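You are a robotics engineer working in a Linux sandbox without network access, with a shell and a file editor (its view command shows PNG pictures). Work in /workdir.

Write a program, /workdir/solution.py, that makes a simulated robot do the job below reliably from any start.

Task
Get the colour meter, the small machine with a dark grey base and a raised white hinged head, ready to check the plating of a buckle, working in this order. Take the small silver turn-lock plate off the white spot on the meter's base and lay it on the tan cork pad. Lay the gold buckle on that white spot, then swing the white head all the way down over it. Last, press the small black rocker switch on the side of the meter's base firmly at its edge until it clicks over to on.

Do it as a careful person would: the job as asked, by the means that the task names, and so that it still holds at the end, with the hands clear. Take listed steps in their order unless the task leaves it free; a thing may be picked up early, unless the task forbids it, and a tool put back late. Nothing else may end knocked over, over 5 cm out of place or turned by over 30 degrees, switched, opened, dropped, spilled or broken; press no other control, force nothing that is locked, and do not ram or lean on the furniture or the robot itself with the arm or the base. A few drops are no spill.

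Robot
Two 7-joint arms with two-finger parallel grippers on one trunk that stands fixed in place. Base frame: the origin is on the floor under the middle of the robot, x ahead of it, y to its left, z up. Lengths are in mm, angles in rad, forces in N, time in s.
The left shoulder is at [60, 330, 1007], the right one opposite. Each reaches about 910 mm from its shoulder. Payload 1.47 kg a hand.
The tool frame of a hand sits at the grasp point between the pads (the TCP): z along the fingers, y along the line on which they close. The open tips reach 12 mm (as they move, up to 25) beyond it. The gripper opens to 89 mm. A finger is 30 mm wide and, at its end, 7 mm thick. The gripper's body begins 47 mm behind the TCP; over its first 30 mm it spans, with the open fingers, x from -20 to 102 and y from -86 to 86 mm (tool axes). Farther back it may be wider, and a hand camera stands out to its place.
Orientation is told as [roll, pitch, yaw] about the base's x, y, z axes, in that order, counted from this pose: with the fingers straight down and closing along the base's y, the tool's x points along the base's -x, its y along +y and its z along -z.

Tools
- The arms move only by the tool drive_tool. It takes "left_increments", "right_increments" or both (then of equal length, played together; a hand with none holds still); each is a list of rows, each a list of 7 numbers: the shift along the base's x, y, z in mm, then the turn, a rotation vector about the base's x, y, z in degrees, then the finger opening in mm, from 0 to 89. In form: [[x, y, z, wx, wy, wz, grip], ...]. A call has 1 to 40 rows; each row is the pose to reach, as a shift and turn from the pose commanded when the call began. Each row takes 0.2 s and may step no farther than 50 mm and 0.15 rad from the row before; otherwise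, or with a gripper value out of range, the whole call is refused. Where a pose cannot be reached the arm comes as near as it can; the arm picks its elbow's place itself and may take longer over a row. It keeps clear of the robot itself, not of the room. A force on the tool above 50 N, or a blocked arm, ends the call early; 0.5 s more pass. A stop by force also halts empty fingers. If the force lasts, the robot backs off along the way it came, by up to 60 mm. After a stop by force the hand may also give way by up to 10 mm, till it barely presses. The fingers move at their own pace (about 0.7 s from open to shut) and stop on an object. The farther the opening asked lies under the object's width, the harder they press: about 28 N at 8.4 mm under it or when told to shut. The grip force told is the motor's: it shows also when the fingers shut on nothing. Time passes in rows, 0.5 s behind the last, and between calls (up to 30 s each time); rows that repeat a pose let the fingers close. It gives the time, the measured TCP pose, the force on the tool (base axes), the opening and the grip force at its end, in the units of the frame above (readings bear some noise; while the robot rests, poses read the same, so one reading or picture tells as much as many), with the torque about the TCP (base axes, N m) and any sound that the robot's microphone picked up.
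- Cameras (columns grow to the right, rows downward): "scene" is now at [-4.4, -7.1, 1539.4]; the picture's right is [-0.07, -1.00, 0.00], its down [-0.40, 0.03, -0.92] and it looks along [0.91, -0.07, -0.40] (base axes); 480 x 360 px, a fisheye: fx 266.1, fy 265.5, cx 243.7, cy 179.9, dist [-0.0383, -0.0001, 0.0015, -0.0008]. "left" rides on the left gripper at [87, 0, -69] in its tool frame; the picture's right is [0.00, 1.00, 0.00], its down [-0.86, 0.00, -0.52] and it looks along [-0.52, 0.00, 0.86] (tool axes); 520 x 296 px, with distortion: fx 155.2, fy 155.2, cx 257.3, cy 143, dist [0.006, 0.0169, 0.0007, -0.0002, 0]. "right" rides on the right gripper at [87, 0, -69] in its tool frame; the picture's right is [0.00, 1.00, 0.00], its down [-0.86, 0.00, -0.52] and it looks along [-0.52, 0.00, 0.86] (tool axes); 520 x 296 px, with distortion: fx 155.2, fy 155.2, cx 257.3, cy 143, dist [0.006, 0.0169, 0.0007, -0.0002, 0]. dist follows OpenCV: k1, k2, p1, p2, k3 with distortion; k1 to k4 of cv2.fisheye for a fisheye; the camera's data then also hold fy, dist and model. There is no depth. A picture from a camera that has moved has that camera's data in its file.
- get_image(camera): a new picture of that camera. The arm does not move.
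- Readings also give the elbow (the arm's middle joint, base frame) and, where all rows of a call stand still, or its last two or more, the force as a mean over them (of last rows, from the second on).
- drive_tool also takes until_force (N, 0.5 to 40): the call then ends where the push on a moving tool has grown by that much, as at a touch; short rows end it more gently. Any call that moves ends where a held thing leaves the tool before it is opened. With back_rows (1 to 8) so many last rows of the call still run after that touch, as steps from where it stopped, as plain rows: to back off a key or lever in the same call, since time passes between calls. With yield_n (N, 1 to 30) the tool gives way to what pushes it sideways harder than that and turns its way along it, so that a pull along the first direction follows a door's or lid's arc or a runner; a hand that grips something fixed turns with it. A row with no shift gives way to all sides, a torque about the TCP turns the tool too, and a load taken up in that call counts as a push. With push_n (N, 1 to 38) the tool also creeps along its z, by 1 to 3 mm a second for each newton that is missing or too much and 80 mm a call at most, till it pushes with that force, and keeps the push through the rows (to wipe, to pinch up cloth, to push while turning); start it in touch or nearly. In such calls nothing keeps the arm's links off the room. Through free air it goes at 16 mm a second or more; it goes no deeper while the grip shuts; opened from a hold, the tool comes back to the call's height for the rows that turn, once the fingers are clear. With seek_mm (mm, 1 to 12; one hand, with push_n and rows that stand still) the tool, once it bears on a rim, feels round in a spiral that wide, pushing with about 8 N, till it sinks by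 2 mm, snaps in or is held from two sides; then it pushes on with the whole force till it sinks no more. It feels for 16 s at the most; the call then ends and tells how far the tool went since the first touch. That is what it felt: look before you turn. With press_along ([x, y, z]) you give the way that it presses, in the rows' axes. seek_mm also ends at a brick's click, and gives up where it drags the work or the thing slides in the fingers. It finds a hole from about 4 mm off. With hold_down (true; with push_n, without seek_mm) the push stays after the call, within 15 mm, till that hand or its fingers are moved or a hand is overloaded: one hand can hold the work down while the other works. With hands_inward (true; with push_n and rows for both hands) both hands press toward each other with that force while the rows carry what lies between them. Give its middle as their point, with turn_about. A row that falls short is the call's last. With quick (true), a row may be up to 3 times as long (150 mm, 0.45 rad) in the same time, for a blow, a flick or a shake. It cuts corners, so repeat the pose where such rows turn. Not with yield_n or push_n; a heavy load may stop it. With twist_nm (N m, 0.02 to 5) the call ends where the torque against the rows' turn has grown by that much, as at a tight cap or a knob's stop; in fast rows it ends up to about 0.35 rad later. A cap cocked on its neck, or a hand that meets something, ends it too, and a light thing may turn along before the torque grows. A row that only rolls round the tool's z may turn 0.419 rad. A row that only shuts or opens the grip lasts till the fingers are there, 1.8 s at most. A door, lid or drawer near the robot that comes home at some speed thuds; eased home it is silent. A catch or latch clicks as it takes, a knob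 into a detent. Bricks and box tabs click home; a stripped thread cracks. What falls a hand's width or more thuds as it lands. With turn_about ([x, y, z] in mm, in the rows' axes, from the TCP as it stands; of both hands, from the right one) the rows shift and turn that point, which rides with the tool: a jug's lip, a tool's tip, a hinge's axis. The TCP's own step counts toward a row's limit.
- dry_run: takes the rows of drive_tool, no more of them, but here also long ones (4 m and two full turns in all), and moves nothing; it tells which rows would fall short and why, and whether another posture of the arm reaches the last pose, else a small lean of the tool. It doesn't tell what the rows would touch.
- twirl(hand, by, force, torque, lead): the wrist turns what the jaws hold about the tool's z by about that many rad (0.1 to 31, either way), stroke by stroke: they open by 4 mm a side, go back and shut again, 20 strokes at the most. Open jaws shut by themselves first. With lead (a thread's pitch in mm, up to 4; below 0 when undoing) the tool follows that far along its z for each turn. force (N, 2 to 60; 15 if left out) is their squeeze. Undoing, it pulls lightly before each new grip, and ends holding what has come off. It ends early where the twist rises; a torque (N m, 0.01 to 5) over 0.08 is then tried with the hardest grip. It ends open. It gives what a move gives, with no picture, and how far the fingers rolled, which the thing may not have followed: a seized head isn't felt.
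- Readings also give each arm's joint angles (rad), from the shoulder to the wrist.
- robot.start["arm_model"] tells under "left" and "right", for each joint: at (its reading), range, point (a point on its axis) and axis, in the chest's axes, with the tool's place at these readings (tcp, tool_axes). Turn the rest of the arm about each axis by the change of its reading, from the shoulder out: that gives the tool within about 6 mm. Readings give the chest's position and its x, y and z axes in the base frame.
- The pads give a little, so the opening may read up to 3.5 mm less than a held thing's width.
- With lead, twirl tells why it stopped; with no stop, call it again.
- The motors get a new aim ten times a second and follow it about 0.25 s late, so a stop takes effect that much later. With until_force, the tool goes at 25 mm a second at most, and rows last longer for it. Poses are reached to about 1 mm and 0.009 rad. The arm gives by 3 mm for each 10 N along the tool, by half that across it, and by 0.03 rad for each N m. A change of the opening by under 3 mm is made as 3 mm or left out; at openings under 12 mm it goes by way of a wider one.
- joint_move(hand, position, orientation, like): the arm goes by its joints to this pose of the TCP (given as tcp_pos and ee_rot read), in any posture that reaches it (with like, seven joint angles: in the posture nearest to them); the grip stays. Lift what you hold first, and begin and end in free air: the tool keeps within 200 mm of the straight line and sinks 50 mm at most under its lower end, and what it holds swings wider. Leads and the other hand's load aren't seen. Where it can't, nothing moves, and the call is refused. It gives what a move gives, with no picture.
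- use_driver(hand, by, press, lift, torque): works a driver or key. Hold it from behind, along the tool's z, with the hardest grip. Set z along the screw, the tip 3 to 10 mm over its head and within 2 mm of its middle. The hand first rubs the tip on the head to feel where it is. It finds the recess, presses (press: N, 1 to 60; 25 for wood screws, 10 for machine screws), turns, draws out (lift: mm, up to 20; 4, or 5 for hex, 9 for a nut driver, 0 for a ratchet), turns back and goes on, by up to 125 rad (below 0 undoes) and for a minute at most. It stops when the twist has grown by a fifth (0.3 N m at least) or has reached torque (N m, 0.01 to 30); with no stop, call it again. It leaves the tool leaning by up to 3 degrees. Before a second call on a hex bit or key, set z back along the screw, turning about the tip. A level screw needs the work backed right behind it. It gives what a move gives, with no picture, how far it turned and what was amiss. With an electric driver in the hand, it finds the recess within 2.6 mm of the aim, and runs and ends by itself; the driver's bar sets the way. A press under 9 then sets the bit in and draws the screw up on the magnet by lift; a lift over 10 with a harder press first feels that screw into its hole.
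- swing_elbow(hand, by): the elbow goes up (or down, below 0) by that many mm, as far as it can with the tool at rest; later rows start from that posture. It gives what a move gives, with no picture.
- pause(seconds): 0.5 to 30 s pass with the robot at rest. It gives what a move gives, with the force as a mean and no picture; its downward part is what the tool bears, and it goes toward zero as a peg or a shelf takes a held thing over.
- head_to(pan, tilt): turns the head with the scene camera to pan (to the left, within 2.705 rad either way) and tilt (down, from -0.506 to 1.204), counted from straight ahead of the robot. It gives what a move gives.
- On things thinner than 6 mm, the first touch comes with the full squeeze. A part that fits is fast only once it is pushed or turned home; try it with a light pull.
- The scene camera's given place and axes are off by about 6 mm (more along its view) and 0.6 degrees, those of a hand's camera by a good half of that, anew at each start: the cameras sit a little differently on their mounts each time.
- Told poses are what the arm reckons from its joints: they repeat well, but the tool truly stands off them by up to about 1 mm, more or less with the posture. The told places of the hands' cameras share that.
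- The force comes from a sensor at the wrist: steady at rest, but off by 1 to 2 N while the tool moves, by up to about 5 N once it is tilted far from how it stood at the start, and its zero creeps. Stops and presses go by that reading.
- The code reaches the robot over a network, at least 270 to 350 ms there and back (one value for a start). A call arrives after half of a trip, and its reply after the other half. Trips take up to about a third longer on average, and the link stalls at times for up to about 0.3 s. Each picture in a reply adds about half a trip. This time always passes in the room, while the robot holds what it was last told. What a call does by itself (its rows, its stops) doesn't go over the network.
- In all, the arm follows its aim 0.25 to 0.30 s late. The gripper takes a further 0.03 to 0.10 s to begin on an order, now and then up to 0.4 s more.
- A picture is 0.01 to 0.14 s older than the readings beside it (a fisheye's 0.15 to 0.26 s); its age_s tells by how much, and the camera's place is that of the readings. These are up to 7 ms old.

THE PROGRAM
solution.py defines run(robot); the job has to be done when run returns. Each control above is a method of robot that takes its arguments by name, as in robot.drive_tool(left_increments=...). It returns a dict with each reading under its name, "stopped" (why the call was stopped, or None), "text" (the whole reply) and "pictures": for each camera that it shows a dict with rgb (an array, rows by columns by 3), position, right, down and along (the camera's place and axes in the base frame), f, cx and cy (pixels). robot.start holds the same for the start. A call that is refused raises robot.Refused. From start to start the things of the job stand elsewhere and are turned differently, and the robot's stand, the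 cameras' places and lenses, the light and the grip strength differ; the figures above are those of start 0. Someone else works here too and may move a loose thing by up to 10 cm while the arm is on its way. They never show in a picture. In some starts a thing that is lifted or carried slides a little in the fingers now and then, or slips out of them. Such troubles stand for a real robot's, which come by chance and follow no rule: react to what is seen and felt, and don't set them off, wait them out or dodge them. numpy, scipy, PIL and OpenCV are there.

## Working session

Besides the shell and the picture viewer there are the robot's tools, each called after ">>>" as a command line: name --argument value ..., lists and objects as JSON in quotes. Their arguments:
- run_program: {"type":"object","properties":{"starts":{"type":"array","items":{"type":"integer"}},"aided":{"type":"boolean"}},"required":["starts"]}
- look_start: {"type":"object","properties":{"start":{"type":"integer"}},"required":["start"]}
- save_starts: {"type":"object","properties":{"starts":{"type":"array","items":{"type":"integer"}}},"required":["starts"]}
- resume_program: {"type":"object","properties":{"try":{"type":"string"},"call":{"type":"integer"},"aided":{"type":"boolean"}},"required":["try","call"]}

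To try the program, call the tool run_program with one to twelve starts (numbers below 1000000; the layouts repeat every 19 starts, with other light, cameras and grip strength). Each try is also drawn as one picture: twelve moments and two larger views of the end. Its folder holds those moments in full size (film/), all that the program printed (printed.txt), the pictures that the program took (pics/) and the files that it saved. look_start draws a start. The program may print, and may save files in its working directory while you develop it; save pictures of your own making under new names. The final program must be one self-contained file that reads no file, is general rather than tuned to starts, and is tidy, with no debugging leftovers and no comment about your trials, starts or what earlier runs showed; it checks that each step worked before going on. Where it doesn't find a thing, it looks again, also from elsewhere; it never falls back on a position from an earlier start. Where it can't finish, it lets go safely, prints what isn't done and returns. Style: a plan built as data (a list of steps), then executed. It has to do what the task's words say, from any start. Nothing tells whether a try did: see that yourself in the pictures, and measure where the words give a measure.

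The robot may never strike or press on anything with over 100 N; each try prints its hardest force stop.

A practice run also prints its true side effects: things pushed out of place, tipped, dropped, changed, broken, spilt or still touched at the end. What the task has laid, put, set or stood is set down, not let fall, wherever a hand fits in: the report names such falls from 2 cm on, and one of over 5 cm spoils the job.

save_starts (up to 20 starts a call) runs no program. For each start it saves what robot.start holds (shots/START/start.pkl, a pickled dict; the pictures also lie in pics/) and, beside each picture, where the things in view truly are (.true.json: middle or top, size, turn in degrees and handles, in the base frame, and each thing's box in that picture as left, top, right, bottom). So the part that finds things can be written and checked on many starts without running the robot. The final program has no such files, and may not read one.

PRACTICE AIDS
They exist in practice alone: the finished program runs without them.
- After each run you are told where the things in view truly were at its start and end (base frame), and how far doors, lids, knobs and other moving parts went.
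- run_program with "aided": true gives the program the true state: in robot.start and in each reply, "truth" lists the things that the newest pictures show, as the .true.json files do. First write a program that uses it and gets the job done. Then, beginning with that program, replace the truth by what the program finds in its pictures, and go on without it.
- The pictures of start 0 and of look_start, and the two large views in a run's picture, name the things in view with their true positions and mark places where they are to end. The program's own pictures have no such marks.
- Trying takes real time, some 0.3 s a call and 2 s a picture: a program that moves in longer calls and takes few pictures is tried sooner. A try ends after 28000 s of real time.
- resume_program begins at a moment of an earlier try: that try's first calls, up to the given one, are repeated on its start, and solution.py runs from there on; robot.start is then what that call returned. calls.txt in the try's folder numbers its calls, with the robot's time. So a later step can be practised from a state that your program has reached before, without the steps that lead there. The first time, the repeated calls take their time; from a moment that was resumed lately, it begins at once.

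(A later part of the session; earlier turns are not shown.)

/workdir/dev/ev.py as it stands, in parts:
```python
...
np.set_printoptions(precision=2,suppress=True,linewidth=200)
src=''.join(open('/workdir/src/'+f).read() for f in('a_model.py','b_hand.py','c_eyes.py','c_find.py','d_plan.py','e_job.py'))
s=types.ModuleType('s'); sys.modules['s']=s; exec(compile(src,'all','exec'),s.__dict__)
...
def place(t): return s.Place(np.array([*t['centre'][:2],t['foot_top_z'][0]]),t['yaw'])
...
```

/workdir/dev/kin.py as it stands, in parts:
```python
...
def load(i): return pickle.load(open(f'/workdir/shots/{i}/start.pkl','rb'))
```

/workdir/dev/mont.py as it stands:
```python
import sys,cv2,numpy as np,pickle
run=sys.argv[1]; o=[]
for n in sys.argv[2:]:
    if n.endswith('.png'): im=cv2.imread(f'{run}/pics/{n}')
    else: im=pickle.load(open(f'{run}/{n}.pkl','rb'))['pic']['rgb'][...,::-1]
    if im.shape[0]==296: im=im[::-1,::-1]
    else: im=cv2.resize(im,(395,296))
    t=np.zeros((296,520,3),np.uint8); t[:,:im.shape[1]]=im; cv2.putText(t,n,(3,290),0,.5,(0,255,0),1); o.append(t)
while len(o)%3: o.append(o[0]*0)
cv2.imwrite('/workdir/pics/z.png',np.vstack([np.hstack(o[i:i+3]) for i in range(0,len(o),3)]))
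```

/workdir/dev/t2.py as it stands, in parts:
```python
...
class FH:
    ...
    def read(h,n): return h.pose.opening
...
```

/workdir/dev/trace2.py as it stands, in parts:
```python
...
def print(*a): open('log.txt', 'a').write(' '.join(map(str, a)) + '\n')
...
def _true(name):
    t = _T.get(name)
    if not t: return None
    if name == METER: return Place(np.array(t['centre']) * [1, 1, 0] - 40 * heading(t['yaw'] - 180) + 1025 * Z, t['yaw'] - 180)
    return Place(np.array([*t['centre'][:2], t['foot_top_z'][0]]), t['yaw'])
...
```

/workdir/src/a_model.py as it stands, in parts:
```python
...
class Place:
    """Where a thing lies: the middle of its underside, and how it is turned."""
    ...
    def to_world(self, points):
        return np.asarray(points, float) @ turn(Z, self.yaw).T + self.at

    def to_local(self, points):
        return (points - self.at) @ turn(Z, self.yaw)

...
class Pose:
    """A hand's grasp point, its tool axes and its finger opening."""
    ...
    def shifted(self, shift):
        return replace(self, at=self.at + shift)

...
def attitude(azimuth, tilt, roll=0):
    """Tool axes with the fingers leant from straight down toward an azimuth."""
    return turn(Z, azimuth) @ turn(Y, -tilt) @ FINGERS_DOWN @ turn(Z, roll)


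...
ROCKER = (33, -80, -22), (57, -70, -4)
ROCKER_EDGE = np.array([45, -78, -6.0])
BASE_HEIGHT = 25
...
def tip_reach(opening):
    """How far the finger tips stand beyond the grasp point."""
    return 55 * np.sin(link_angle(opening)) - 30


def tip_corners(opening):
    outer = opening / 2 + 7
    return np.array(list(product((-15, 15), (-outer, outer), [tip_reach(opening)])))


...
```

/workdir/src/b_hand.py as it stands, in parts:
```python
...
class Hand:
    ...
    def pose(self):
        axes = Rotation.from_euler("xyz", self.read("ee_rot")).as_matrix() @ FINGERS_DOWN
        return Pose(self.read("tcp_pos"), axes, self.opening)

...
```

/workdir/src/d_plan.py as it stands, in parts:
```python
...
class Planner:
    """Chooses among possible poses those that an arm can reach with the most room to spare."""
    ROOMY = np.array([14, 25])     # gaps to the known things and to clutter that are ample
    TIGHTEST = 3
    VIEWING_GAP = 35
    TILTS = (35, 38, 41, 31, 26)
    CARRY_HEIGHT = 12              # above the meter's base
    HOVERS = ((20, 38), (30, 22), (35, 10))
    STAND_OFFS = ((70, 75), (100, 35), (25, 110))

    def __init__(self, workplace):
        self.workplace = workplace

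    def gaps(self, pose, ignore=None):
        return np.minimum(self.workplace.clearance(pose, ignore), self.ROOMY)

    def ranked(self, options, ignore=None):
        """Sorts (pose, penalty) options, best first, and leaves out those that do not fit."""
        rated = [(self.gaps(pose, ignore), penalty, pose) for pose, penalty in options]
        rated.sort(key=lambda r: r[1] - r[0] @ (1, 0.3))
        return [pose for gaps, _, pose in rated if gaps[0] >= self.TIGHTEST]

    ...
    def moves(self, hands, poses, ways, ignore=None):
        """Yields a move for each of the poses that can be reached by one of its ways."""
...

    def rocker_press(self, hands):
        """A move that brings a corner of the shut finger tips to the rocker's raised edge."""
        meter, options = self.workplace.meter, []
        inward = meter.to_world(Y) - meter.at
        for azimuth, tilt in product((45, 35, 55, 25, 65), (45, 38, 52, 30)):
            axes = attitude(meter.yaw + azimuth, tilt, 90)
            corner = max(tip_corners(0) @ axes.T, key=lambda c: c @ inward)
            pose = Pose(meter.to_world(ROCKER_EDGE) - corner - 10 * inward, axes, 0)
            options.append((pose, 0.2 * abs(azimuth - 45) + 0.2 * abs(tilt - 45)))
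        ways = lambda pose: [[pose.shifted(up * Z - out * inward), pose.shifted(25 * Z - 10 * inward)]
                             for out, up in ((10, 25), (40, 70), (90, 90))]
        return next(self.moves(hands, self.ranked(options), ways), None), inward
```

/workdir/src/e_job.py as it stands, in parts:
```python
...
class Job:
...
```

>>> run_program --starts '[33,34,35,36]' --aided true

```text
start 33: the program ran to its end; ended at 281 s after 91 calls; force stops 0; side effects: none; picture: runs/015_start33/film.png
truly, at the start (base frame, mm): turn-lock plate middle [685.0, 100.0, 1033.0], turned -90.0 degrees; cork pad middle [716.0, -202.0, 1004.0], turned 6.0 degrees; buckle middle [565.0, 587.0, 1002.0], turned -78.0 degrees; colour meter stage top [685.0, 100.0, 1025.0], turned 180.0 degrees; colour meter head middle [751.0, 100.0, 1148.0], turned to 64.5 degrees (shut 0.0, open 65.0)
truly, at the end (base frame, mm): turn-lock plate middle [693.0, 14.0, 1021.0], turned -90.0 degrees; cork pad middle [716.0, -202.0, 1004.0], turned 6.0 degrees; buckle middle [565.0, 587.0, 1002.0], turned -78.0 degrees; colour meter stage top [685.0, 100.0, 1025.0], turned 180.0 degrees; colour meter head middle [751.0, 100.0, 1148.0], turned to 64.3 degrees (shut 0.0, open 65.0)
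truly, parts that move: colour meter head turns from 0 (shut) to 65 (open) degrees: 64.5 at the start, 64.3 to 64.5 on the way, 64.3 at the end; counting scale tare key slides from 0 (shut) to 2 (open) mm: -0 at the start, -0 to -0 on the way, -0 at the end; sample key slides from 0 (shut) to 2 (open) mm: -0 at the start, -0 to -0 on the way, -0 at the end; colour meter switch turns from -7 (shut) to 7 (open) degrees: -7 at the start, -7 to -7 on the way, -7 at the end; counting scale pan slides from -2 (shut) to 12 (open) mm: 0.5 at the start, 0.5 to 0.5 on the way, 0.5 at the end

start 34: the program ran to its end; ended at 195 s after 86 calls; force stops 0; side effects: none; picture: runs/015_start34/film.png
truly, at the start (base frame, mm): turn-lock plate middle [635.0, 50.0, 1033.0], turned -90.0 degrees; cork pad middle [744.0, -117.0, 1004.0], turned 40.0 degrees; buckle middle [517.0, 238.0, 1002.0], turned 22.0 degrees; colour meter stage top [635.0, 50.0, 1025.0], turned -180.0 degrees; colour meter head middle [701.0, 50.0, 1148.0], turned to 64.5 degrees (shut 0.0, open 65.0)
truly, at the end (base frame, mm): turn-lock plate middle [747.0, -121.0, 1016.0], turned -91.0 degrees; cork pad middle [744.0, -117.0, 1004.0], turned 40.0 degrees; buckle middle [633.0, 53.0, 1027.0], turned 0.0 degrees; colour meter stage top [636.0, 54.0, 1025.0], turned -180.0 degrees; colour meter head middle [662.0, 54.0, 1077.0], turned to 2.0 degrees (shut 0.0, open 65.0); colour meter switch middle [681.0, -22.0, 1013.0], turned to 7.0 degrees (shut -7.0, open 7.0)
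truly, parts that move: colour meter head turns from 0 (shut) to 65 (open) degrees: 64.5 at the start, 2 to 64.5 on the way, 2 at the end; counting scale tare key slides from 0 (shut) to 2 (open) mm: -0 at the start, -0 to -0 on the way, -0 at the end; sample key slides from 0 (shut) to 2 (open) mm: -0 at the start, -0 to -0 on the way, -0 at the end; colour meter switch turns from -7 (shut) to 7 (open) degrees: -7 at the start, -7 to 7 on the way, 7 at the end

start 35: the program ran to its end; ended at 183 s after 77 calls; force stops 0; side effects: none; picture: runs/015_start35/film.png
truly, at the start (base frame, mm): turn-lock plate middle [635.0, 50.0, 1033.0], turned -90.0 degrees; cork pad middle [781.0, -260.0, 1004.0], turned 146.0 degrees; buckle middle [698.0, 224.0, 1002.0], turned 19.0 degrees; colour meter stage top [635.0, 50.0, 1025.0], turned 180.0 degrees; colour meter head middle [701.0, 50.0, 1148.0], turned to 64.5 degrees (shut 0.0, open 65.0)
truly, at the end (base frame, mm): turn-lock plate middle [777.0, -259.0, 1016.0], turned -91.0 degrees; cork pad middle [781.0, -260.0, 1004.0], turned 146.0 degrees; buckle middle [634.0, 50.0, 1027.0], turned -1.0 degrees; colour meter head middle [661.0, 50.0, 1077.0], turned to 2.0 degrees (shut 0.0, open 65.0); colour meter switch middle [680.0, -26.0, 1013.0], turned to 7.0 degrees (shut -7.0, open 7.0)
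truly, parts that move: colour meter head turns from 0 (shut) to 65 (open) degrees: 64.5 at the start, 2 to 64.5 on the way, 2 at the end; counting scale tare key slides from 0 (shut) to 2 (open) mm: -0 at the start, -0 to -0 on the way, -0 at the end; sample key slides from 0 (shut) to 2 (open) mm: -0 at the start, -0 to -0 on the way, -0 at the end; colour meter switch turns from -7 (shut) to 7 (open) degrees: -7 at the start, -7 to 7 on the way, 7 at the end

start 36: the program ran to its end; ended at 65 s after 23 calls; force stops 0; side effects: none; picture: runs/015_start36/film.png
truly, at the start (base frame, mm): turn-lock plate middle [685.0, 0.0, 1033.0], turned -90.0 degrees; cork pad middle [823.0, -252.0, 1004.0], turned 91.0 degrees; buckle middle [668.0, 346.0, 1002.0], turned -35.0 degrees; colour meter stage top [685.0, 0.0, 1025.0], turned -180.0 degrees; colour meter head middle [751.0, 0.0, 1148.0], turned to 64.5 degrees (shut 0.0, open 65.0)
truly, at the end (base frame, mm): turn-lock plate middle [770.0, -41.0, 1033.0], turned -89.0 degrees; cork pad middle [823.0, -252.0, 1004.0], turned 91.0 degrees; buckle middle [668.0, 346.0, 1002.0], turned -35.0 degrees; colour meter stage top [685.0, 0.0, 1025.0], turned 180.0 degrees; colour meter head middle [751.0, 0.0, 1148.0], turned to 64.5 degrees (shut 0.0, open 65.0); counting scale tare key middle [653.0, 488.0, 1050.0], slid to -0.0 (shut 0.0, open 2.0); sample key middle [653.0, 516.0, 1050.0], slid to -0.0 (shut 0.0, open 2.0)
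truly, parts that move: colour meter head turns from 0 (shut) to 65 (open) degrees: 64.5 at the start, 64.5 to 64.5 on the way, 64.5 at the end; counting scale tare key slides from 0 (shut) to 2 (open) mm: -0 at the start, -0 to -0 on the way, -0 at the end; sample key slides from 0 (shut) to 2 (open) mm: -0 at the start, -0 to -0 on the way, -0 at the end; colour meter switch turns from -7 (shut) to 7 (open) degrees: -7 at the start, -7 to -7 on the way, -7 at the end
```

```bash
cd /workdir/runs; for s in 33 36 34 35; do echo == $s; cat 015_start$s/log.txt | cut -c1-230; done
```

```text
== 33
  [1] t=6.7 colour meter: 0.65 at [ 694.1   94.2 1025. ] -0 | cork pad: 0.90 at [  34.1 -305.   -25. ] 6 err [11.8 -8.9  0. ] -0 | buckle: 0.39 at [-111.   492.3  -25. ] 94 err [18.8 -0.4  0. ] -8 (6.0s)
Done: find the meter, the pad and the buckle.
  [2] t=20.2 mount right [-0.9  3.1  1.1] (0.1s)
  [2] t=20.2 right colour meter: 0.77 at [ 683.9  100.9 1025.2] -0 err [-41.1  40.9   0.2] 90 (0.6s)
  [3] t=20.2 MISS right cork pad: 0.29 at [  27.7 -297.7  -25. ] 7 err [-6.1  5.   0.2] 1 (0.3s)
  [4] t=25.6 right cork pad: 0.88 at [  34.2 -302.5  -25. ] 6 err [0.3 0.2 0.2] -0 (0.4s)
  [5] t=25.6 MISS right turn-lock plate: 0.69 at [ 47.5 -71.5   0. ] 89 err [ 46.  -70.9   0.2] -1 (0.8s)
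  [6] t=31.4 right turn-lock plate: 1.30 at [ 0.1 -0.3  0. ] 93 err [-1.   0.6  0.2] 3 (1.2s)
   grasp right  az 3 tilt 35 w 60 way 1 gaps [12. 25.] 0.3s
  [7] t=34.7 right turn-lock plate: 1.23 at [ 1.  -0.3  0. ] 90 err [-0.1  0.5  0.2] 0 (1.0s)
  [7] t=43.9 felt 0.5 -> 1000.7 (0.0s)
  !! 46.3 drive_tool right stopped in row 8 (right hand): the held thing left the tool; the commanded pose is now the measured one None 
  [8] t=48.4 MISS right turn-lock plate: 0.64 at [ 15.9 -92.  -25. ] 45 err [ 6.3 -5.2  0.7] -45 TILT 46 (1.1s)
  [9] t=51.5 MISS right turn-lock plate: 0.74 at [ 17.9 -91.3 -25. ] 40 err [ 8.3 -4.5  0.7] -50 TILT 46 (1.3s)
  [10] t=69.5 MISS right turn-lock plate: 0.81 at [ 18.6 -80.5 -25. ] 64 err [9.  6.3 0.7] -26 TILT 46 (1.2s)
  [11] t=87.3 MISS right turn-lock plate: 0.59 at [-42.5   1.3   0. ] -2 err [-51.6  88.4  25.7] 88 TILT 46 (1.2s)
  [12] t=91.1 MISS right turn-lock plate: 0.53 at [ 46.5 -31.3   0. ] 148 err [37.2 55.2 25.7] 58 TILT 46 (1.2s)
  [13] t=94.8 MISS right turn-lock plate: 0.72 at [ 5.1 16.   0. ] 133 err [ -3.9 102.9  25.7] 43 TILT 46 (1.1s)
  [14] t=111.7 mount left [ 2.3  0.3 -3.6] (0.1s)
  [14] t=111.7 MISS left turn-lock plate: 0.62 at [-51.5  67.8   0. ] -1 err [-60.2 155.   25.7] 89 TILT 46 (1.1s)
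  [15] t=115.8 MISS left turn-lock plate: 0.51 at [ 40.4 455.2 -25. ] 2 err [ 34.  541.8   0.7] -88 TILT 46 (1.1s)
  [16] t=120.3 MISS left turn-lock plate: 0.59 at [100.4  73.5   0. ] 175 err [ 91.8 159.7  25.7] 85 TILT 46 (1.3s)
  [17] t=131.1 MISS right turn-lock plate: 0.67 at [-48.6 -57.1   0. ] 91 err [-58.   30.1  25.7] 1 TILT 46 (1.3s)
  [18] t=135.3 MISS right turn-lock plate: 0.71 at [  -4.8 -435.8  -25. ] -7 err [ -16.5 -348.9    0.7] 83 TILT 46 (1.2s)
  [19] t=139.7 MISS right turn-lock plate: 0.59 at [ 257.  -246.7  -25. ] 127 err [ 246.4 -161.4    0.7] 37 TILT 46 (1.3s)
  [20] t=156.2 colour meter: 0.70 at [ 696.3   95.  1025.7] -1 err [-28.7  35.    0.7] 89 | cork pad: 0.90 at [  36.9 -305.1  -25. ] 6 err [11.6 -8.7  0.7] -0 | buckle: 0.38 at [-122.4  488.1  -25. ] 94 err [17.9 -1.7  0.7] -8 (5.
  [21] t=169.4 right colour meter: 0.86 at [ 683.2  100.9 1025.7] -1 err [-41.8  40.9   0.7] 89 (0.6s)
  [22] t=172.7 MISS right turn-lock plate: 0.71 at [ 19.4 -92.5 -25. ] 41 err [ 8.7 -5.8  0.7] -49 TILT 46 (1.2s)
  [23] t=190.7 MISS right turn-lock plate: 0.80 at [ 22.7 -74.5 -25. ] 60 err [12.2 12.1  0.7] -30 TILT 46 (1.3s)
  [24] t=209.4 MISS right turn-lock plate: 0.57 at [-41.6  -8.6   0. ] -0 err [-51.5  78.7  25.7] 90 TILT 46 (1.2s)
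  [25] t=213.2 MISS right turn-lock plate: 0.61 at [-42.  -48.2   0. ] 0 err [-52.3  39.   25.7] -90 TILT 46 (1.1s)
  [26] t=217.7 MISS right turn-lock plate: 0.77 at [  9.4 -17.1   0. ] 58 err [-0.6 69.7 25.7] -32 TILT 46 (1.1s)
  [27] t=234.5 MISS left turn-lock plate: 0.62 at [-51.4  67.6   0. ] 0 err [-60.5 154.9  25.7] -90 TILT 46 (1.2s)
  [28] t=238.6 MISS left turn-lock plate: 0.48 at [ 39.3 456.8 -25. ] 5 err [ 33.8 543.2   0.7] -85 TILT 46 (1.1s)
  [29] t=242.9 MISS left turn-lock plate: 0.57 at [98.9 75.5  0. ] 173 err [ 89.8 161.4  25.7] 83 TILT 46 (1.3s)
  [30] t=254.2 MISS right turn-lock plate: 0.69 at [-49.4 -56.6   0. ] 88 err [-59.8  30.7  25.7] -2 TILT 46 (1.2s)
  [31] t=259.2 MISS right turn-lock plate: 0.69 at [  -2.8 -434.8  -25. ] -6 err [ -16.7 -347.9    0.7] 84 TILT 46 (1.3s)
  [32] t=264.5 MISS right turn-lock plate: 0.58 at [ 258.7 -217.   -25. ] 129 err [ 246.8 -132.6    0.7] 39 TILT 46 (1.4s)
Stopped: the turn-lock plate was not found. Not done: lay the turn-lock plate on the cork pad; lay the buckle on the white spot; swing the head down over the buckle; press the rocker switch on; take the hands clear.
== 36
  [1] t=6.4 colour meter: 0.68 at [ 686.6    9.1 1025. ] 0 | cork pad: 0.91 at [ 144.3 -254.3  -25. ] 93 err [8.8 7.4 0. ] 2 | buckle: 0.44 at [-14.5 345.9 -25. ] 143 err [2.8 8.9 0. ] -2 (5.1s)
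Done: find the meter, the pad and the buckle.
  [2] t=18.0 mount right [0.5 1.6 0.9] (0.1s)
  [2] t=18.0 right colour meter: 0.76 at [ 684.3    0.2 1025.8] -0 err [-40.7  40.2   0.8] 90 (0.5s)
  [3] t=18.0 right cork pad: 0.77 at [ 135.8 -248.5  -25. ] 91 err [-4.7  2.7  0.8] 0 (0.3s)
  [4] t=18.0 right turn-lock plate: 1.21 at [1.4 0.3 0. ] 90 err [0.7 0.5 0.8] 0 (1.1s)
   grasp right  az 0 tilt 35 w 60 way 1 gaps [12. 25.] 0.4s
  [5] t=22.9 MISS right turn-lock plate: 0.80 at [ 86.8 -44.1   0. ] 136 err [ 0.7 -3.5  0.8] 45 (0.8s)
  [6] t=26.1 MISS right turn-lock plate: 0.63 at [ 52.5 -24.7   0. ] 145 err [-33.4  16.    0.8] 54 (1.0s)
  [7] t=29.2 MISS right turn-lock plate: 0.78 at [ 80.4 -39.6   0. ] 93 err [-5.6  1.   0.8] 2 (1.1s)
  [8] t=32.3 right turn-lock plate: 0.89 at [ 83.5 -41.4   0. ] 90 err [-2.6 -0.8  0.8] -1 (1.1s)
   grasp NONE 0.3s
   drag right posture+3 az 60 tilt 70 w 0 way 1 gaps [ 6. 25.] 0.6s
  [9] t=51.0 right turn-lock plate: 1.28 at [ 85.6 -36.3   0. ] 91 err [-0.4  4.2  0.8] -0 (1.0s)
   drag NONE 0.3s
Stopped: the turn-lock plate lies where no hand can take it. Not done: lay the turn-lock plate on the cork pad; lay the buckle on the white spot; swing the head down over the buckle; press the rocker switch on; take the hands clea
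== 34
  [1] t=6.4 colour meter: 0.65 at [ 647.6   52.5 1025. ] -0 | cork pad: 0.91 at [ 116.6 -171.1  -25. ] 39 err [19.4 -2.1  0. ] -1 | buckle: 0.52 at [-117.9  191.9  -25. ] 16 err [13.6  6.9  0. ] -6 (5.6s)
Done: find the meter, the pad and the buckle.
  [2] t=19.4 mount right [ 1.5  0.9 -0.2] (0.1s)
  [2] t=19.4 right colour meter: 0.76 at [ 634.8   50.1 1024.4] 0 err [-40.2  40.1  -0.6] -90 (0.6s)
  [3] t=19.4 right cork pad: 0.86 at [ 112.3 -169.9  -25. ] 40 err [ 3.1 -2.8 -0.6] 0 (0.4s)
  [4] t=19.4 right turn-lock plate: 1.21 at [3.  0.4 0. ] 92 err [ 2.8  0.4 -0.6] 2 (1.0s)
   grasp right  az 2 tilt 35 w 60 way 1 gaps [12. 25.] 0.3s
  [5] t=24.2 right turn-lock plate: 1.38 at [1.6 0.1 0. ] 90 err [ 1.4  0.2 -0.6] 0 (1.0s)
  [5] t=33.8 felt 0.8 -> 1000.2 (0.0s)
  [6] t=37.7 right cork pad: 0.84 at [ 110.9 -165.2  -25. ] 40 err [1.8 1.9 0.2] -0 (0.4s)
  [7] t=47.2 right cork pad: 0.73 at [ 109.8 -166.8  -25. ] 40 err [0.7 0.3 0.2] -0 (0.4s)
  [8] t=47.2 right turn-lock plate: 1.00 at [ 113.1 -171.1  -17. ] 90 err [ 1.  -0.   0.2] 1 (1.1s)
Done: lay the turn-lock plate on the cork pad.
  [9] t=59.4 mount left [-6.1  1.3  4.3] (0.1s)
  [9] t=59.4 left colour meter: 0.86 at [ 634.9   49.6 1025.2] -0 err [-40.1  39.6   0.2] 90 (0.6s)
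  [10] t=59.4 MISS left buckle: 0.05 at [ -0.1 243.3 -25. ] 174 err [119.1  54.9   0.2] -28 (0.4s)
  [11] t=64.3 left buckle: 1.08 at [-119.2  187.2  -25. ] 21 err [-0.3 -0.6  0.2] -1 (0.7s)
   grasp left  az 21 tilt 35 w 55 way 1 gaps [12. 25.] 0.3s
  [12] t=67.4 left buckle: 1.12 at [-86.3 140.5 -25. ] 26 err [ 0.3 -1.5  0.2] 1 (0.7s)
   grasp left  az 26 tilt 35 w 55 way 1 gaps [12. 25.] 0.3s
  [13] t=70.2 left buckle: 1.08 at [-86.4 141.1 -25. ] 26 err [ 0.2 -0.8  0.2] 1 (0.7s)
  [13] t=79.2 felt 1.0 -> 1001.2 (0.0s)
  [14] t=82.3 left colour meter: 0.76 at [ 634.4   50.  1026.2] -1 err [-40.6  40.    1.2] 89 (0.7s)
  [15] t=90.2 left colour meter: 0.76 at [ 634.1   49.8 1026.2] -0 err [-40.9  39.8   1.2] 90 (0.6s)
  [16] t=90.2 left buckle: 0.93 at [-2.6 -1.   0. ] -0 err [-0.5 -0.2  1.2] -0 (0.8s)
Done: lay the buckle on the white spot.
  [17] t=116.6 head 1.0 true 2.0 (0.1s)
Done: swing the head down over the buckle.
  [18] t=125.0 right colour meter: 0.64 at [ 632.6   49.4 1026.2] 0 err [-42.4  39.4   1.2] -90 (0.5s)
  [19] t=140.9 right colour meter: 0.65 at [ 633.    49.8 1026.2] -0 err [-42.   39.8   1.2] 90 (0.5s)
  [20] t=156.9 right colour meter: 0.63 at [ 632.7   49.5 1026.2] 0 err [-42.3  39.5   1.2] -90 (0.5s)
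  [21] t=173.1 right colour meter: 0.63 at [ 632.7   50.4 1026.2] 0 err [-42.3  39.4   1.2] -90 (0.6s)
  !! 184.4 drive_tool right stopped in row 20 (right hand): the force on the tool changed by as much as was asked; the commanded pose now lies on the row's line, as far along as the tool got click 
Done: press the rocker switch on.
Done: take the hands clear.
== 35
  [1] t=7.7 colour meter: 0.68 at [ 635.3   56.7 1025. ] 0 | cork pad: 0.91 at [ 151.1 -313.2  -25. ] 147 err [6.5 4.1 0. ] 1 | buckle: 0.39 at [ 64.4 175.4 -25. ] 18 err [1.  8.4 0. ] -1 (5.6s)
Done: find the meter, the pad and the buckle.
  [2] t=20.8 mount right [ 3.9  3.2 -4.1] (0.1s)
  [2] t=20.8 right colour meter: 0.76 at [ 634.    49.8 1025.2] 0 err [-41.   39.8   0.2] -90 (0.5s)
  [3] t=20.8 right cork pad: 0.83 at [ 144.7 -308.7  -25. ] 146 err [-2.1  1.3  0.2] 0 (0.3s)
  [4] t=20.8 right turn-lock plate: 1.23 at [1.7 0.2 0. ] 91 err [0.7 0.  0.2] 1 (1.0s)
   grasp right  az 1 tilt 35 w 60 way 1 gaps [12. 25.] 0.4s
  [5] t=26.5 right turn-lock plate: 1.13 at [3.5 0.3 0. ] 91 err [2.6 0.1 0.2] 1 (0.9s)
  [5] t=35.3 felt 0.1 -> 1000.3 (0.0s)
  [6] t=40.6 right cork pad: 0.86 at [ 146.9 -309.4  -25. ] 146 err [0.1 0.6 0.3] 0 (0.4s)
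  [7] t=50.5 right cork pad: 0.81 at [ 149.7 -309.3  -25. ] 146 err [3.  0.6 0.3] -0 (0.4s)
  [8] t=50.5 right turn-lock plate: 0.89 at [ 143.8 -308.9  -17. ] 89 err [1.  0.1 0.3] -0 (1.2s)
Done: lay the turn-lock plate on the cork pad.
  [9] t=63.3 mount left [-1.  -4.   0.2] (0.1s)
  [9] t=63.3 left colour meter: 0.89 at [ 634.9   49.5 1025.3] -0 err [-40.1  39.5   0.3] 90 (0.7s)
  [10] t=63.3 left buckle: 0.86 at [ 62.  174.1 -25. ] 21 err [-0.4 -0.6  0.3] 2 (0.7s)
   grasp left  az 21 tilt 35 w 55 way 1 gaps [12. 25.] 0.3s
  [11] t=69.2 left buckle: 1.10 at [ 61.4 173.8 -25. ] 20 err [-1.  -1.   0.3] 1 (0.8s)
  [11] t=77.8 felt 0.3 -> 1000.6 (0.0s)
  !! 80.2 drive_tool left stopped in row 8 (left hand): the held thing left the tool; the commanded pose is now the measured one None 
  [12] t=82.2 left buckle: 0.91 at [ -6.8 165.7 -25. ] 13 err [-1.3 -0.8  0.6] 1 (0.8s)
   grasp left  az 13 tilt 35 w 55 way 1 gaps [12. 25.] 0.3s
  [13] t=85.7 left buckle: 1.08 at [ -6.7 166.4 -25. ] 11 err [-1.1 -0.   0.6] -1 (0.8s)
  [13] t=94.4 felt -0.1 -> 1000.5 (0.0s)
  [14] t=97.5 left colour meter: 0.77 at [ 634.5   49.5 1025.5] -0 err [-40.5  39.5   0.5] 90 (0.6s)
  [15] t=105.4 left colour meter: 0.77 at [ 634.7   49.7 1025.5] -0 err [-40.3  39.7   0.5] 90 (0.5s)
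  [16] t=105.4 left buckle: 0.91 at [-1.6 -0.1  0. ] -1 err [-0.9 -0.4  0.5] 0 (0.8s)
Done: lay the buckle on the white spot.
  [17] t=132.4 head 1.0 true 2.0 (0.1s)
Done: swing the head down over the buckle.
  [18] t=140.8 right colour meter: 0.65 at [ 634.1   50.  1025.5] -1 err [-40.9  40.    0.5] 89 (0.6s)
  [19] t=156.8 right colour meter: 0.64 at [ 634.1   49.8 1025.5] -1 err [-40.9  39.8   0.5] 89 (0.5s)
  !! 167.2 drive_tool right stopped in row 16 (right hand): the force on the tool changed by as much as was asked; the commanded pose now lies on the row's line, as far along as the tool got click 
Done: press the rocker switch on.
Done: take the hands clear.
```

```bash
cd /workdir/runs; sed -i "s/heading(t\['yaw'\] - 180) + 1025 \* Z, t\['yaw'\] - 180/heading(t['yaw'] + 90) + 1025 * Z, t['yaw'] + 90/" ../dev/trace2.py; for s in 34 35; do grep -B1 -E "uf=(4.5|5.5|7|10) " 015_start$s/trace.txt | sed 's/q=\[[^]]*\]//; s/stopped in row \([0-9]*\).*/STOP \1/' | cut -c1-200; done; cd ..; python dev/mont.py runs/015_start33 08_right 09_right 10_right ../015_start36/05_right ../015_start36/08_right ../015_start36/09_right ../015_start34/18_right ../015_start34/21_right ../015_start34/17_right
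```

```text
131.3 drive_tool right n=6 uf=3 p=[673.0, -64.2, 1032.3] r=[0.783, -0.004, -0.784] F=[0.8, -0.4, 1.1] w=0.0   
134.9 drive_tool right n=20 uf=4.5 p=[673.5, -53.7, 1034.4] r=[0.794, 0.002, -0.782] F=[0.7, -0.7, 4.0] w=0.0   STOP 14
--
147.2 drive_tool right n=6 uf=3 p=[672.4, -63.8, 1032.4] r=[0.782, -0.002, -0.785] F=[0.8, -0.6, 1.2] w=0.0   
151.1 drive_tool right n=20 uf=5.5 p=[673.6, -52.8, 1035.9] r=[0.791, 0.004, -0.783] F=[0.1, -2.1, 4.2] w=0.0   STOP 16
--
163.2 drive_tool right n=6 uf=3 p=[673.3, -64.4, 1033.2] r=[0.787, -0.007, -0.784] F=[0.9, -0.2, 1.1] w=0.0   
167.2 drive_tool right n=20 uf=7 p=[673.5, -52.8, 1035.0] r=[0.789, 0.007, -0.782] F=[0.6, -0.8, 3.7] w=0.0   STOP 16
--
179.4 drive_tool right n=6 uf=3 p=[672.9, -63.6, 1031.9] r=[0.778, -0.003, -0.782] F=[0.6, -0.5, 1.2] w=0.0   
184.4 drive_tool right n=20 uf=10 p=[674.0, -46.8, 1037.7] r=[0.792, -0.002, -0.784] F=[1.1, -1.0, 3.0] w=0.0  click STOP 20
147.2 drive_tool right n=6 uf=3 p=[672.9, -63.5, 1031.9] r=[0.789, 0.0, -0.796] F=[0.2, 0.6, 0.2] w=0.0   
150.8 drive_tool right n=19 uf=4.5 p=[673.6, -54.8, 1031.6] r=[0.782, -0.005, -0.787] F=[0.0, -1.4, -0.2] w=0.0   STOP 13
--
163.2 drive_tool right n=6 uf=3 p=[672.2, -64.7, 1032.0] r=[0.787, 0.0, -0.794] F=[0.2, 0.7, 0.4] w=0.0   
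167.2 drive_tool right n=20 uf=5.5 p=[673.6, -52.9, 1032.6] r=[0.787, 0.0, -0.794] F=[-0.3, -1.2, 0.2] w=0.0  click STOP 16Traceback (most recent call last):
  File "/workdir/dev/mont.py", line 5, in <module>
    else: im=pickle.load(open(f'{run}/{n}.pkl','rb'))['pic']['rgb'][...,::-1]
                         ~~~~^^^^^^^^^^^^^^^^^^^^^^^
FileNotFoundError: [Errno 2] No such file or directory: 'runs/015_start33/../015_start34/17_right.pkl'
```

View /workdir/pics/z.png

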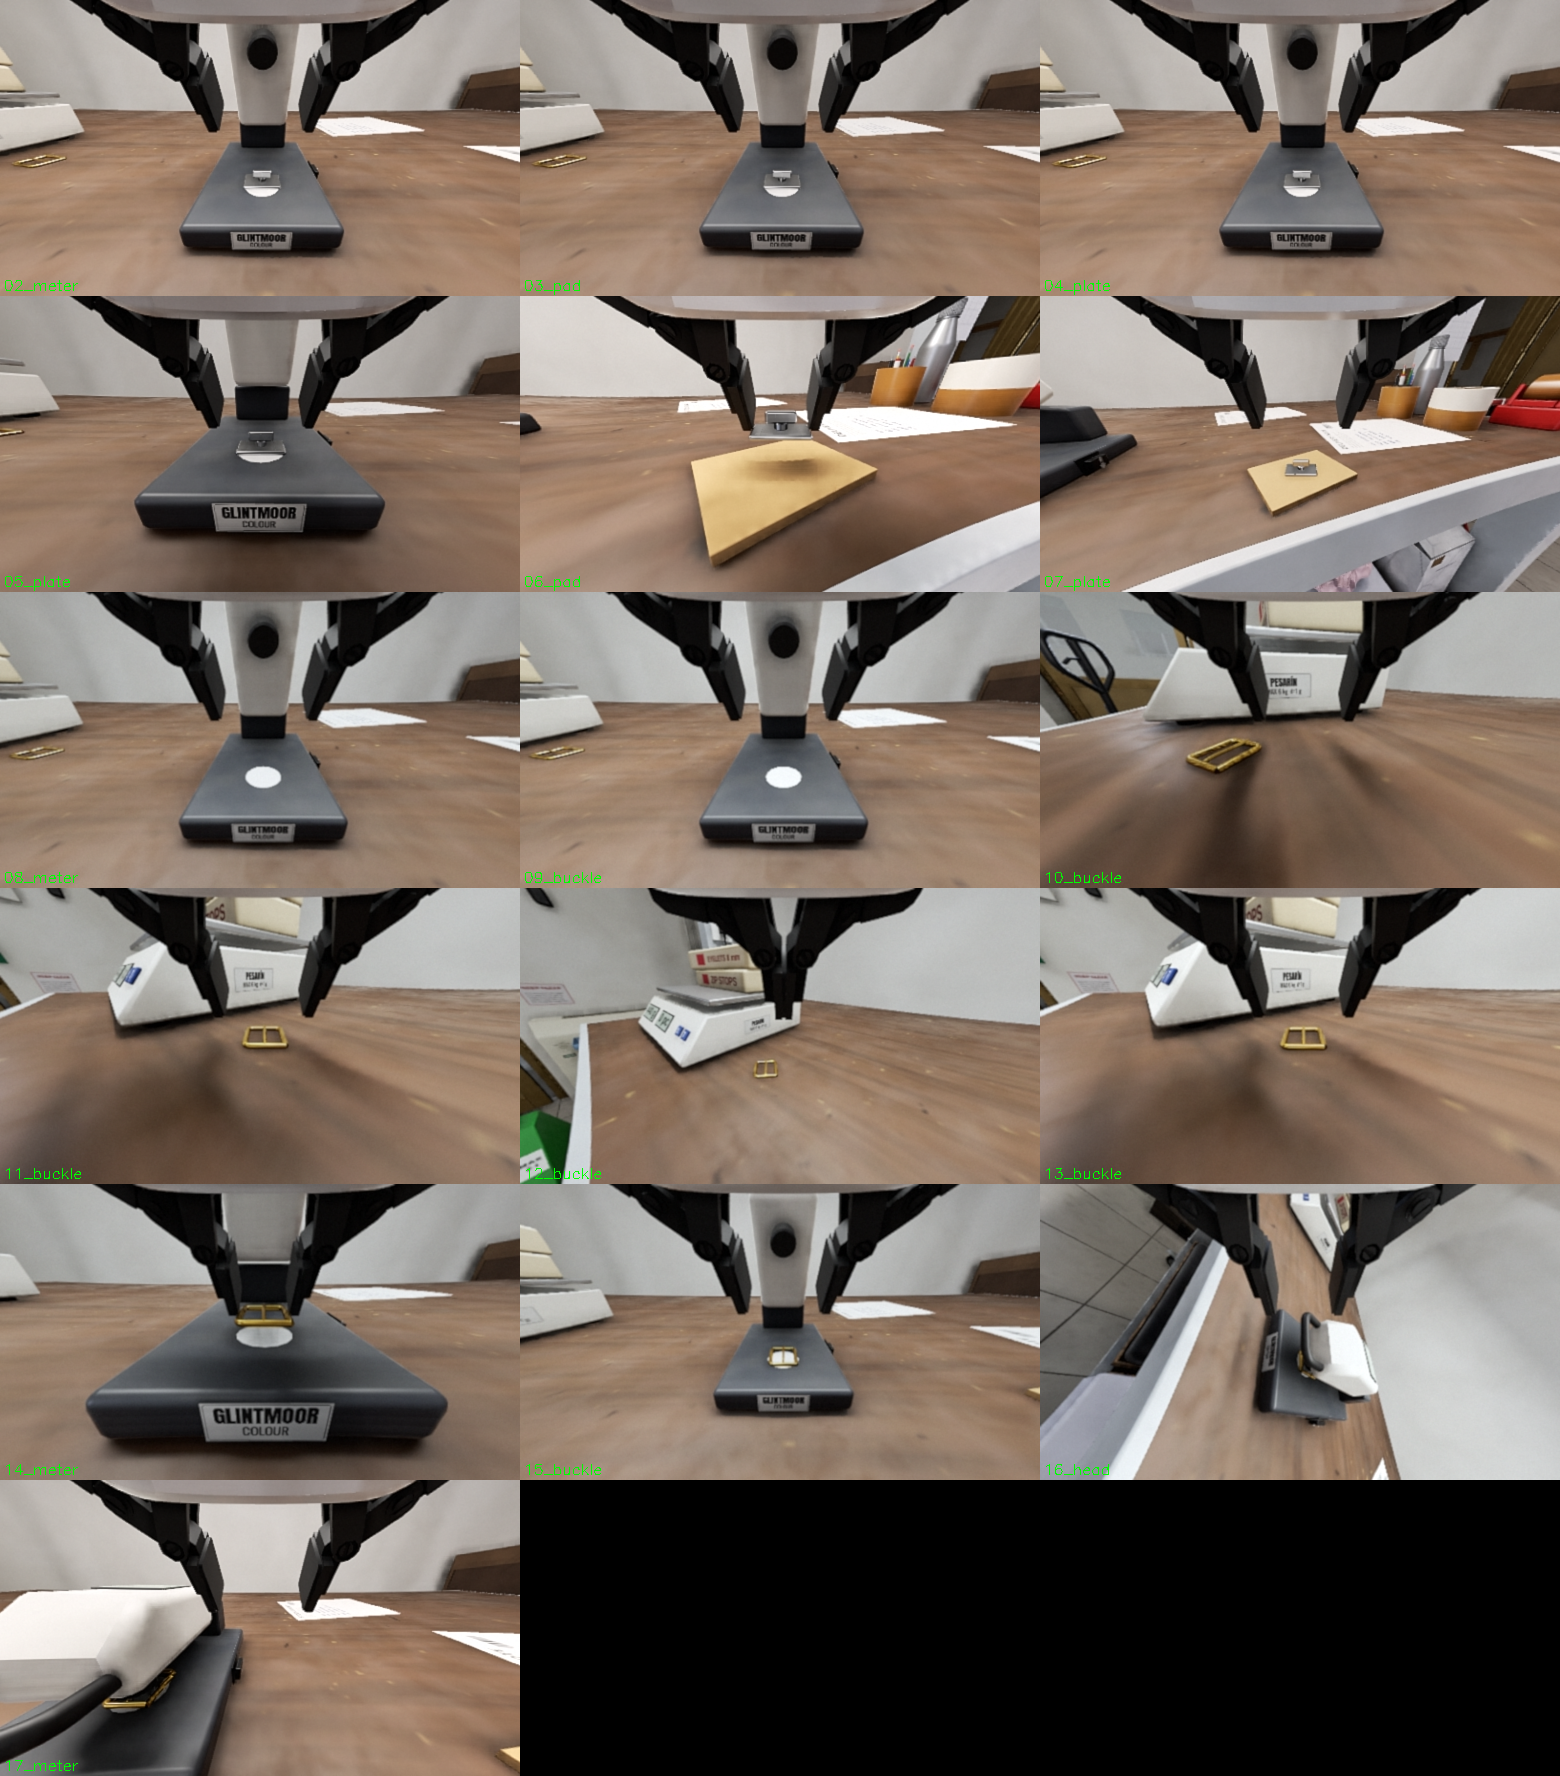

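```bash
cd /workdir; python dev/mont.py runs/015_start33 08_right 09_right 10_right ../015_start36/05_right ../015_start36/08_right ../015_start36/09_right
```

```text
(no output)
```

View /workdir/pics/z.png

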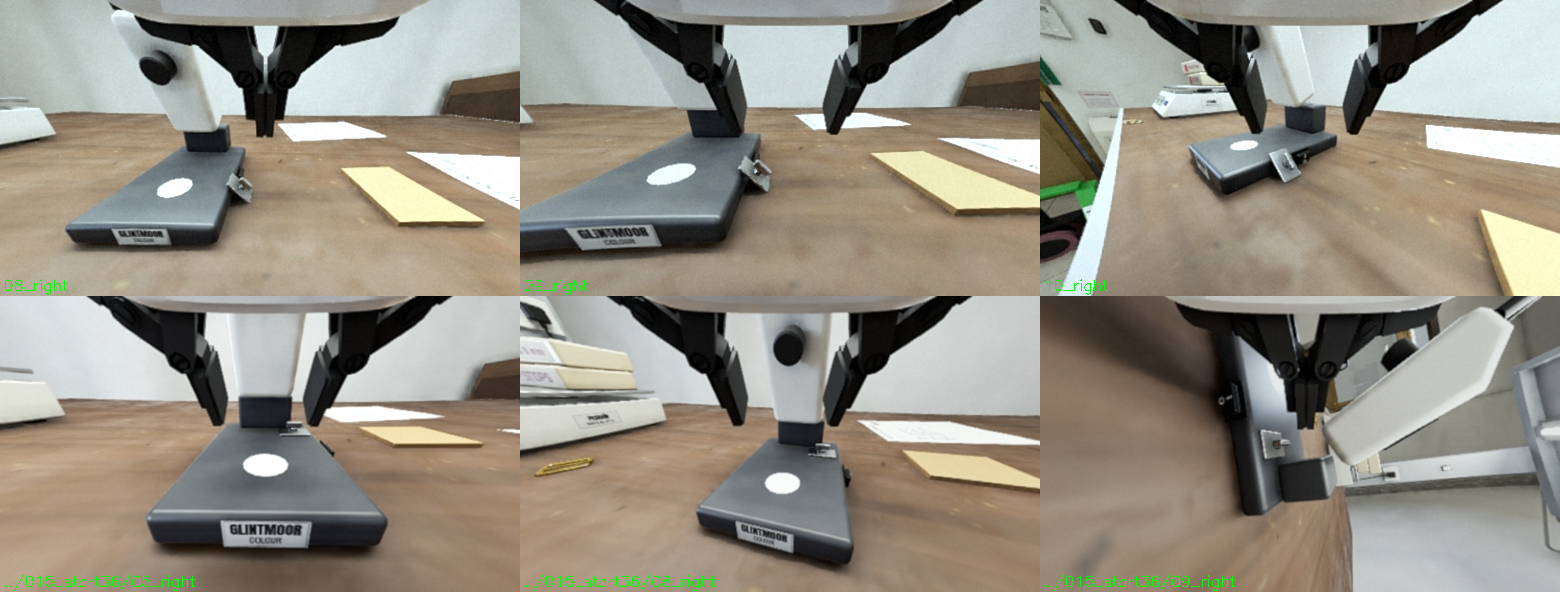

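```bash
cd /workdir; sed -n '50,66p' runs/015_start34/calls.txt | cut -c1-100; cd src; python - <<'EOF'
p='d_plan.py'; t=open(p).read()
old=t[t.index("    def rocker_press"):]
new='''    def rocker_press(self, hands):
        """A move that sets the end edge of the shut fingers across the rocker's raised edge.

        The fingers' edge stands nearly upright, so that the push is level even if the height is a little off.
        """
        meter, options = self.workplace.meter, []
        inward = meter.to_world(Y) - meter.at
        facing = inward - np.tan(np.radians(self.PRESS_LEAN)) * Z
        for azimuth, tilt, flip in product((45, 55, 65, 75), (35, 45, 55), (1, -1)):
            ahead = attitude(meter.yaw + azimuth, tilt)[:, 2]
            edge = flip * np.cross(facing, ahead) / np.linalg.norm(np.cross(facing, ahead))
            axes = np.c_[edge, np.cross(ahead, edge), ahead]
            contact = axes @ (4 * flip, -7 * flip, tip_reach(0))
            options.append((Pose(meter.to_world(ROCKER_EDGE) - contact - 10 * inward, axes, 0), 0.1 * azimuth))
        ways = lambda pose: [[pose.shifted(up * Z - out * inward), pose.shifted(25 * Z - 10 * inward)]
                             for out, up in ((10, 25), (40, 70), (90, 90))]
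        return next(self.moves(hands, self.ranked(options), ways), None), inward
'''
t=t.replace(old,new).replace("    HOVERS =","    PRESS_LEAN = 10\n    HOVERS =",1); open(p,'w').write(t)
p='a_model.py'; t=open(p).read(); t=t.replace("ROCKER_EDGE = np.array([45, -78, -6.0])","ROCKER_EDGE = np.array([45, -80, -4.0])"); open(p,'w').write(t)
EOF
cd ../dev; cat > t6.py <<'EOF'
from ev import *
class BM:
    def from_clutter(b,p): return np.full(len(p),99.)
    from_edge=from_clutter
def mk(n):
    st=pickle.load(open(f'/workdir/shots/{n}/start.pkl','rb')); T={t['name']:t for t in __import__('json').load(open(f'/workdir/shots/{n}/pics/000_scene.true.json'))['things']}
    class R: start=st
    j=s.Job(R); w=j.workplace; w.meter=s.Place(np.array(T['colour meter stage']['top']),0); w.bench_map=BM()
    w.things={k:place(T[k.name]) for k in(s.PAD,s.PLATE,s.BUCKLE)}
    for h in j.hands: h.parked=True
    return j
if __name__=='__main__':
  for n in range(19):
    j=mk(n); w=j.workplace; w.head_angle=2; w.things[s.PLATE]=s.Place(w.things[s.PAD].at+8*s.Z)
    m,inw=j.planner.rocker_press(j.hands[1:])
    if m is None: print(n,None); continue
    c=s.tip_corners(0)@m.pose.axes.T+m.pose.at
    print(n,w.meter.at,m.pose.axes.T.round(2).tolist(),j.planner.gaps(m.pose),len(m.way),m.posture[1][6].round(1))
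  print(w.meter.to_local(c))
EOF
python t6.py
```

```text
50 108.5 s drive_tool
51 113.6 s drive_tool
52 115.0 s drive_tool
53 116.6 s drive_tool
54 117.0 s get_image
55 121.1 s drive_tool
56 125.0 s drive_tool
57 125.3 s get_image
58 129.2 s drive_tool
59 131.3 s drive_tool
60 134.9 s drive_tool
61 136.1 s drive_tool
62 137.6 s drive_tool
63 140.9 s drive_tool
64 141.2 s get_image
65 145.1 s drive_tool
66 147.2 s drive_tool
0 [ 735.   50. 1025.] [[0.95, 0.06, 0.32], [0.21, -0.85, -0.48], [0.24, 0.52, -0.82]] [12.76 25.  ] 2 -2.6
1 [ 585.  -50. 1025.] [[-0.98, -0.04, -0.2], [-0.14, 0.83, 0.54], [0.15, 0.55, -0.82]] [14. 25.] 2 2.6
2 [ 635.   50. 1025.] [[0.98, 0.04, 0.2], [0.14, -0.83, -0.54], [0.15, 0.55, -0.82]] [14. 25.] 2 -2.6
3 [ 735.   50. 1025.] [[0.95, 0.06, 0.32], [0.21, -0.85, -0.48], [0.24, 0.52, -0.82]] [12.76 25.  ] 2 -2.6
4 [ 685.  100. 1025.] [[0.98, 0.04, 0.2], [0.14, -0.83, -0.54], [0.15, 0.55, -0.82]] [14. 25.] 2 -2.6
5 [ 635.  100. 1025.] [[0.98, 0.04, 0.2], [0.14, -0.83, -0.54], [0.15, 0.55, -0.82]] [14. 25.] 2 -2.6
6 [ 685.  100. 1025.] [[0.98, 0.04, 0.2], [0.14, -0.83, -0.54], [0.15, 0.55, -0.82]] [14. 25.] 2 -2.6
7 [ 735.  100. 1025.] [[0.91, 0.07, 0.41], [0.25, -0.88, -0.4], [0.33, 0.47, -0.82]] [11.34 25.  ] 2 -2.6
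8 [ 685.  100. 1025.] [[0.98, 0.04, 0.2], [0.14, -0.83, -0.54], [0.15, 0.55, -0.82]] [14. 25.] 2 -2.6
9 [ 735.   50. 1025.] [[0.95, 0.06, 0.32], [0.21, -0.85, -0.48], [0.24, 0.52, -0.82]] [12.76 25.  ] 2 -2.6
10 [ 635.   50. 1025.] [[0.98, 0.04, 0.2], [0.14, -0.83, -0.54], [0.15, 0.55, -0.82]] [14. 25.] 2 -2.6
11 [ 685.   50. 1025.] [[0.98, 0.04, 0.2], [0.14, -0.83, -0.54], [0.15, 0.55, -0.82]] [14. 25.] 2 -2.6
12 [ 685.    0. 1025.] [[0.98, 0.04, 0.2], [0.14, -0.83, -0.54], [0.15, 0.55, -0.82]] [14. 25.] 2 -2.6
13 [ 635.   50. 1025.] [[0.98, 0.04, 0.2], [0.14, -0.83, -0.54], [0.15, 0.55, -0.82]] [14. 25.] 2 -2.6
14 [ 685.  100. 1025.] [[0.98, 0.04, 0.2], [0.14, -0.83, -0.54], [0.15, 0.55, -0.82]] [14. 25.] 2 -2.6
15 [ 635.   50. 1025.] [[0.98, 0.04, 0.2], [0.14, -0.83, -0.54], [0.15, 0.55, -0.82]] [14. 25.] 2 -2.6
16 [ 635.   50. 1025.] [[0.98, 0.04, 0.2], [0.14, -0.83, -0.54], [0.15, 0.55, -0.82]] [14. 25.] 2 -2.6
17 [ 685.    0. 1025.] [[0.98, 0.04, 0.2], [0.14, -0.83, -0.54], [0.15, 0.55, -0.82]] [14. 25.] 2 -2.6
18 [ 685.   50. 1025.] [[0.98, 0.04, 0.2], [0.14, -0.83, -0.54], [0.15, 0.55, -0.82]] [14. 25.] 2 -2.6
[[ 32.26 -78.75   1.3 ]
 [ 34.23 -90.39  -6.22]
 [ 61.63 -77.68   7.35]
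 [ 63.6  -89.33  -0.17]]
```

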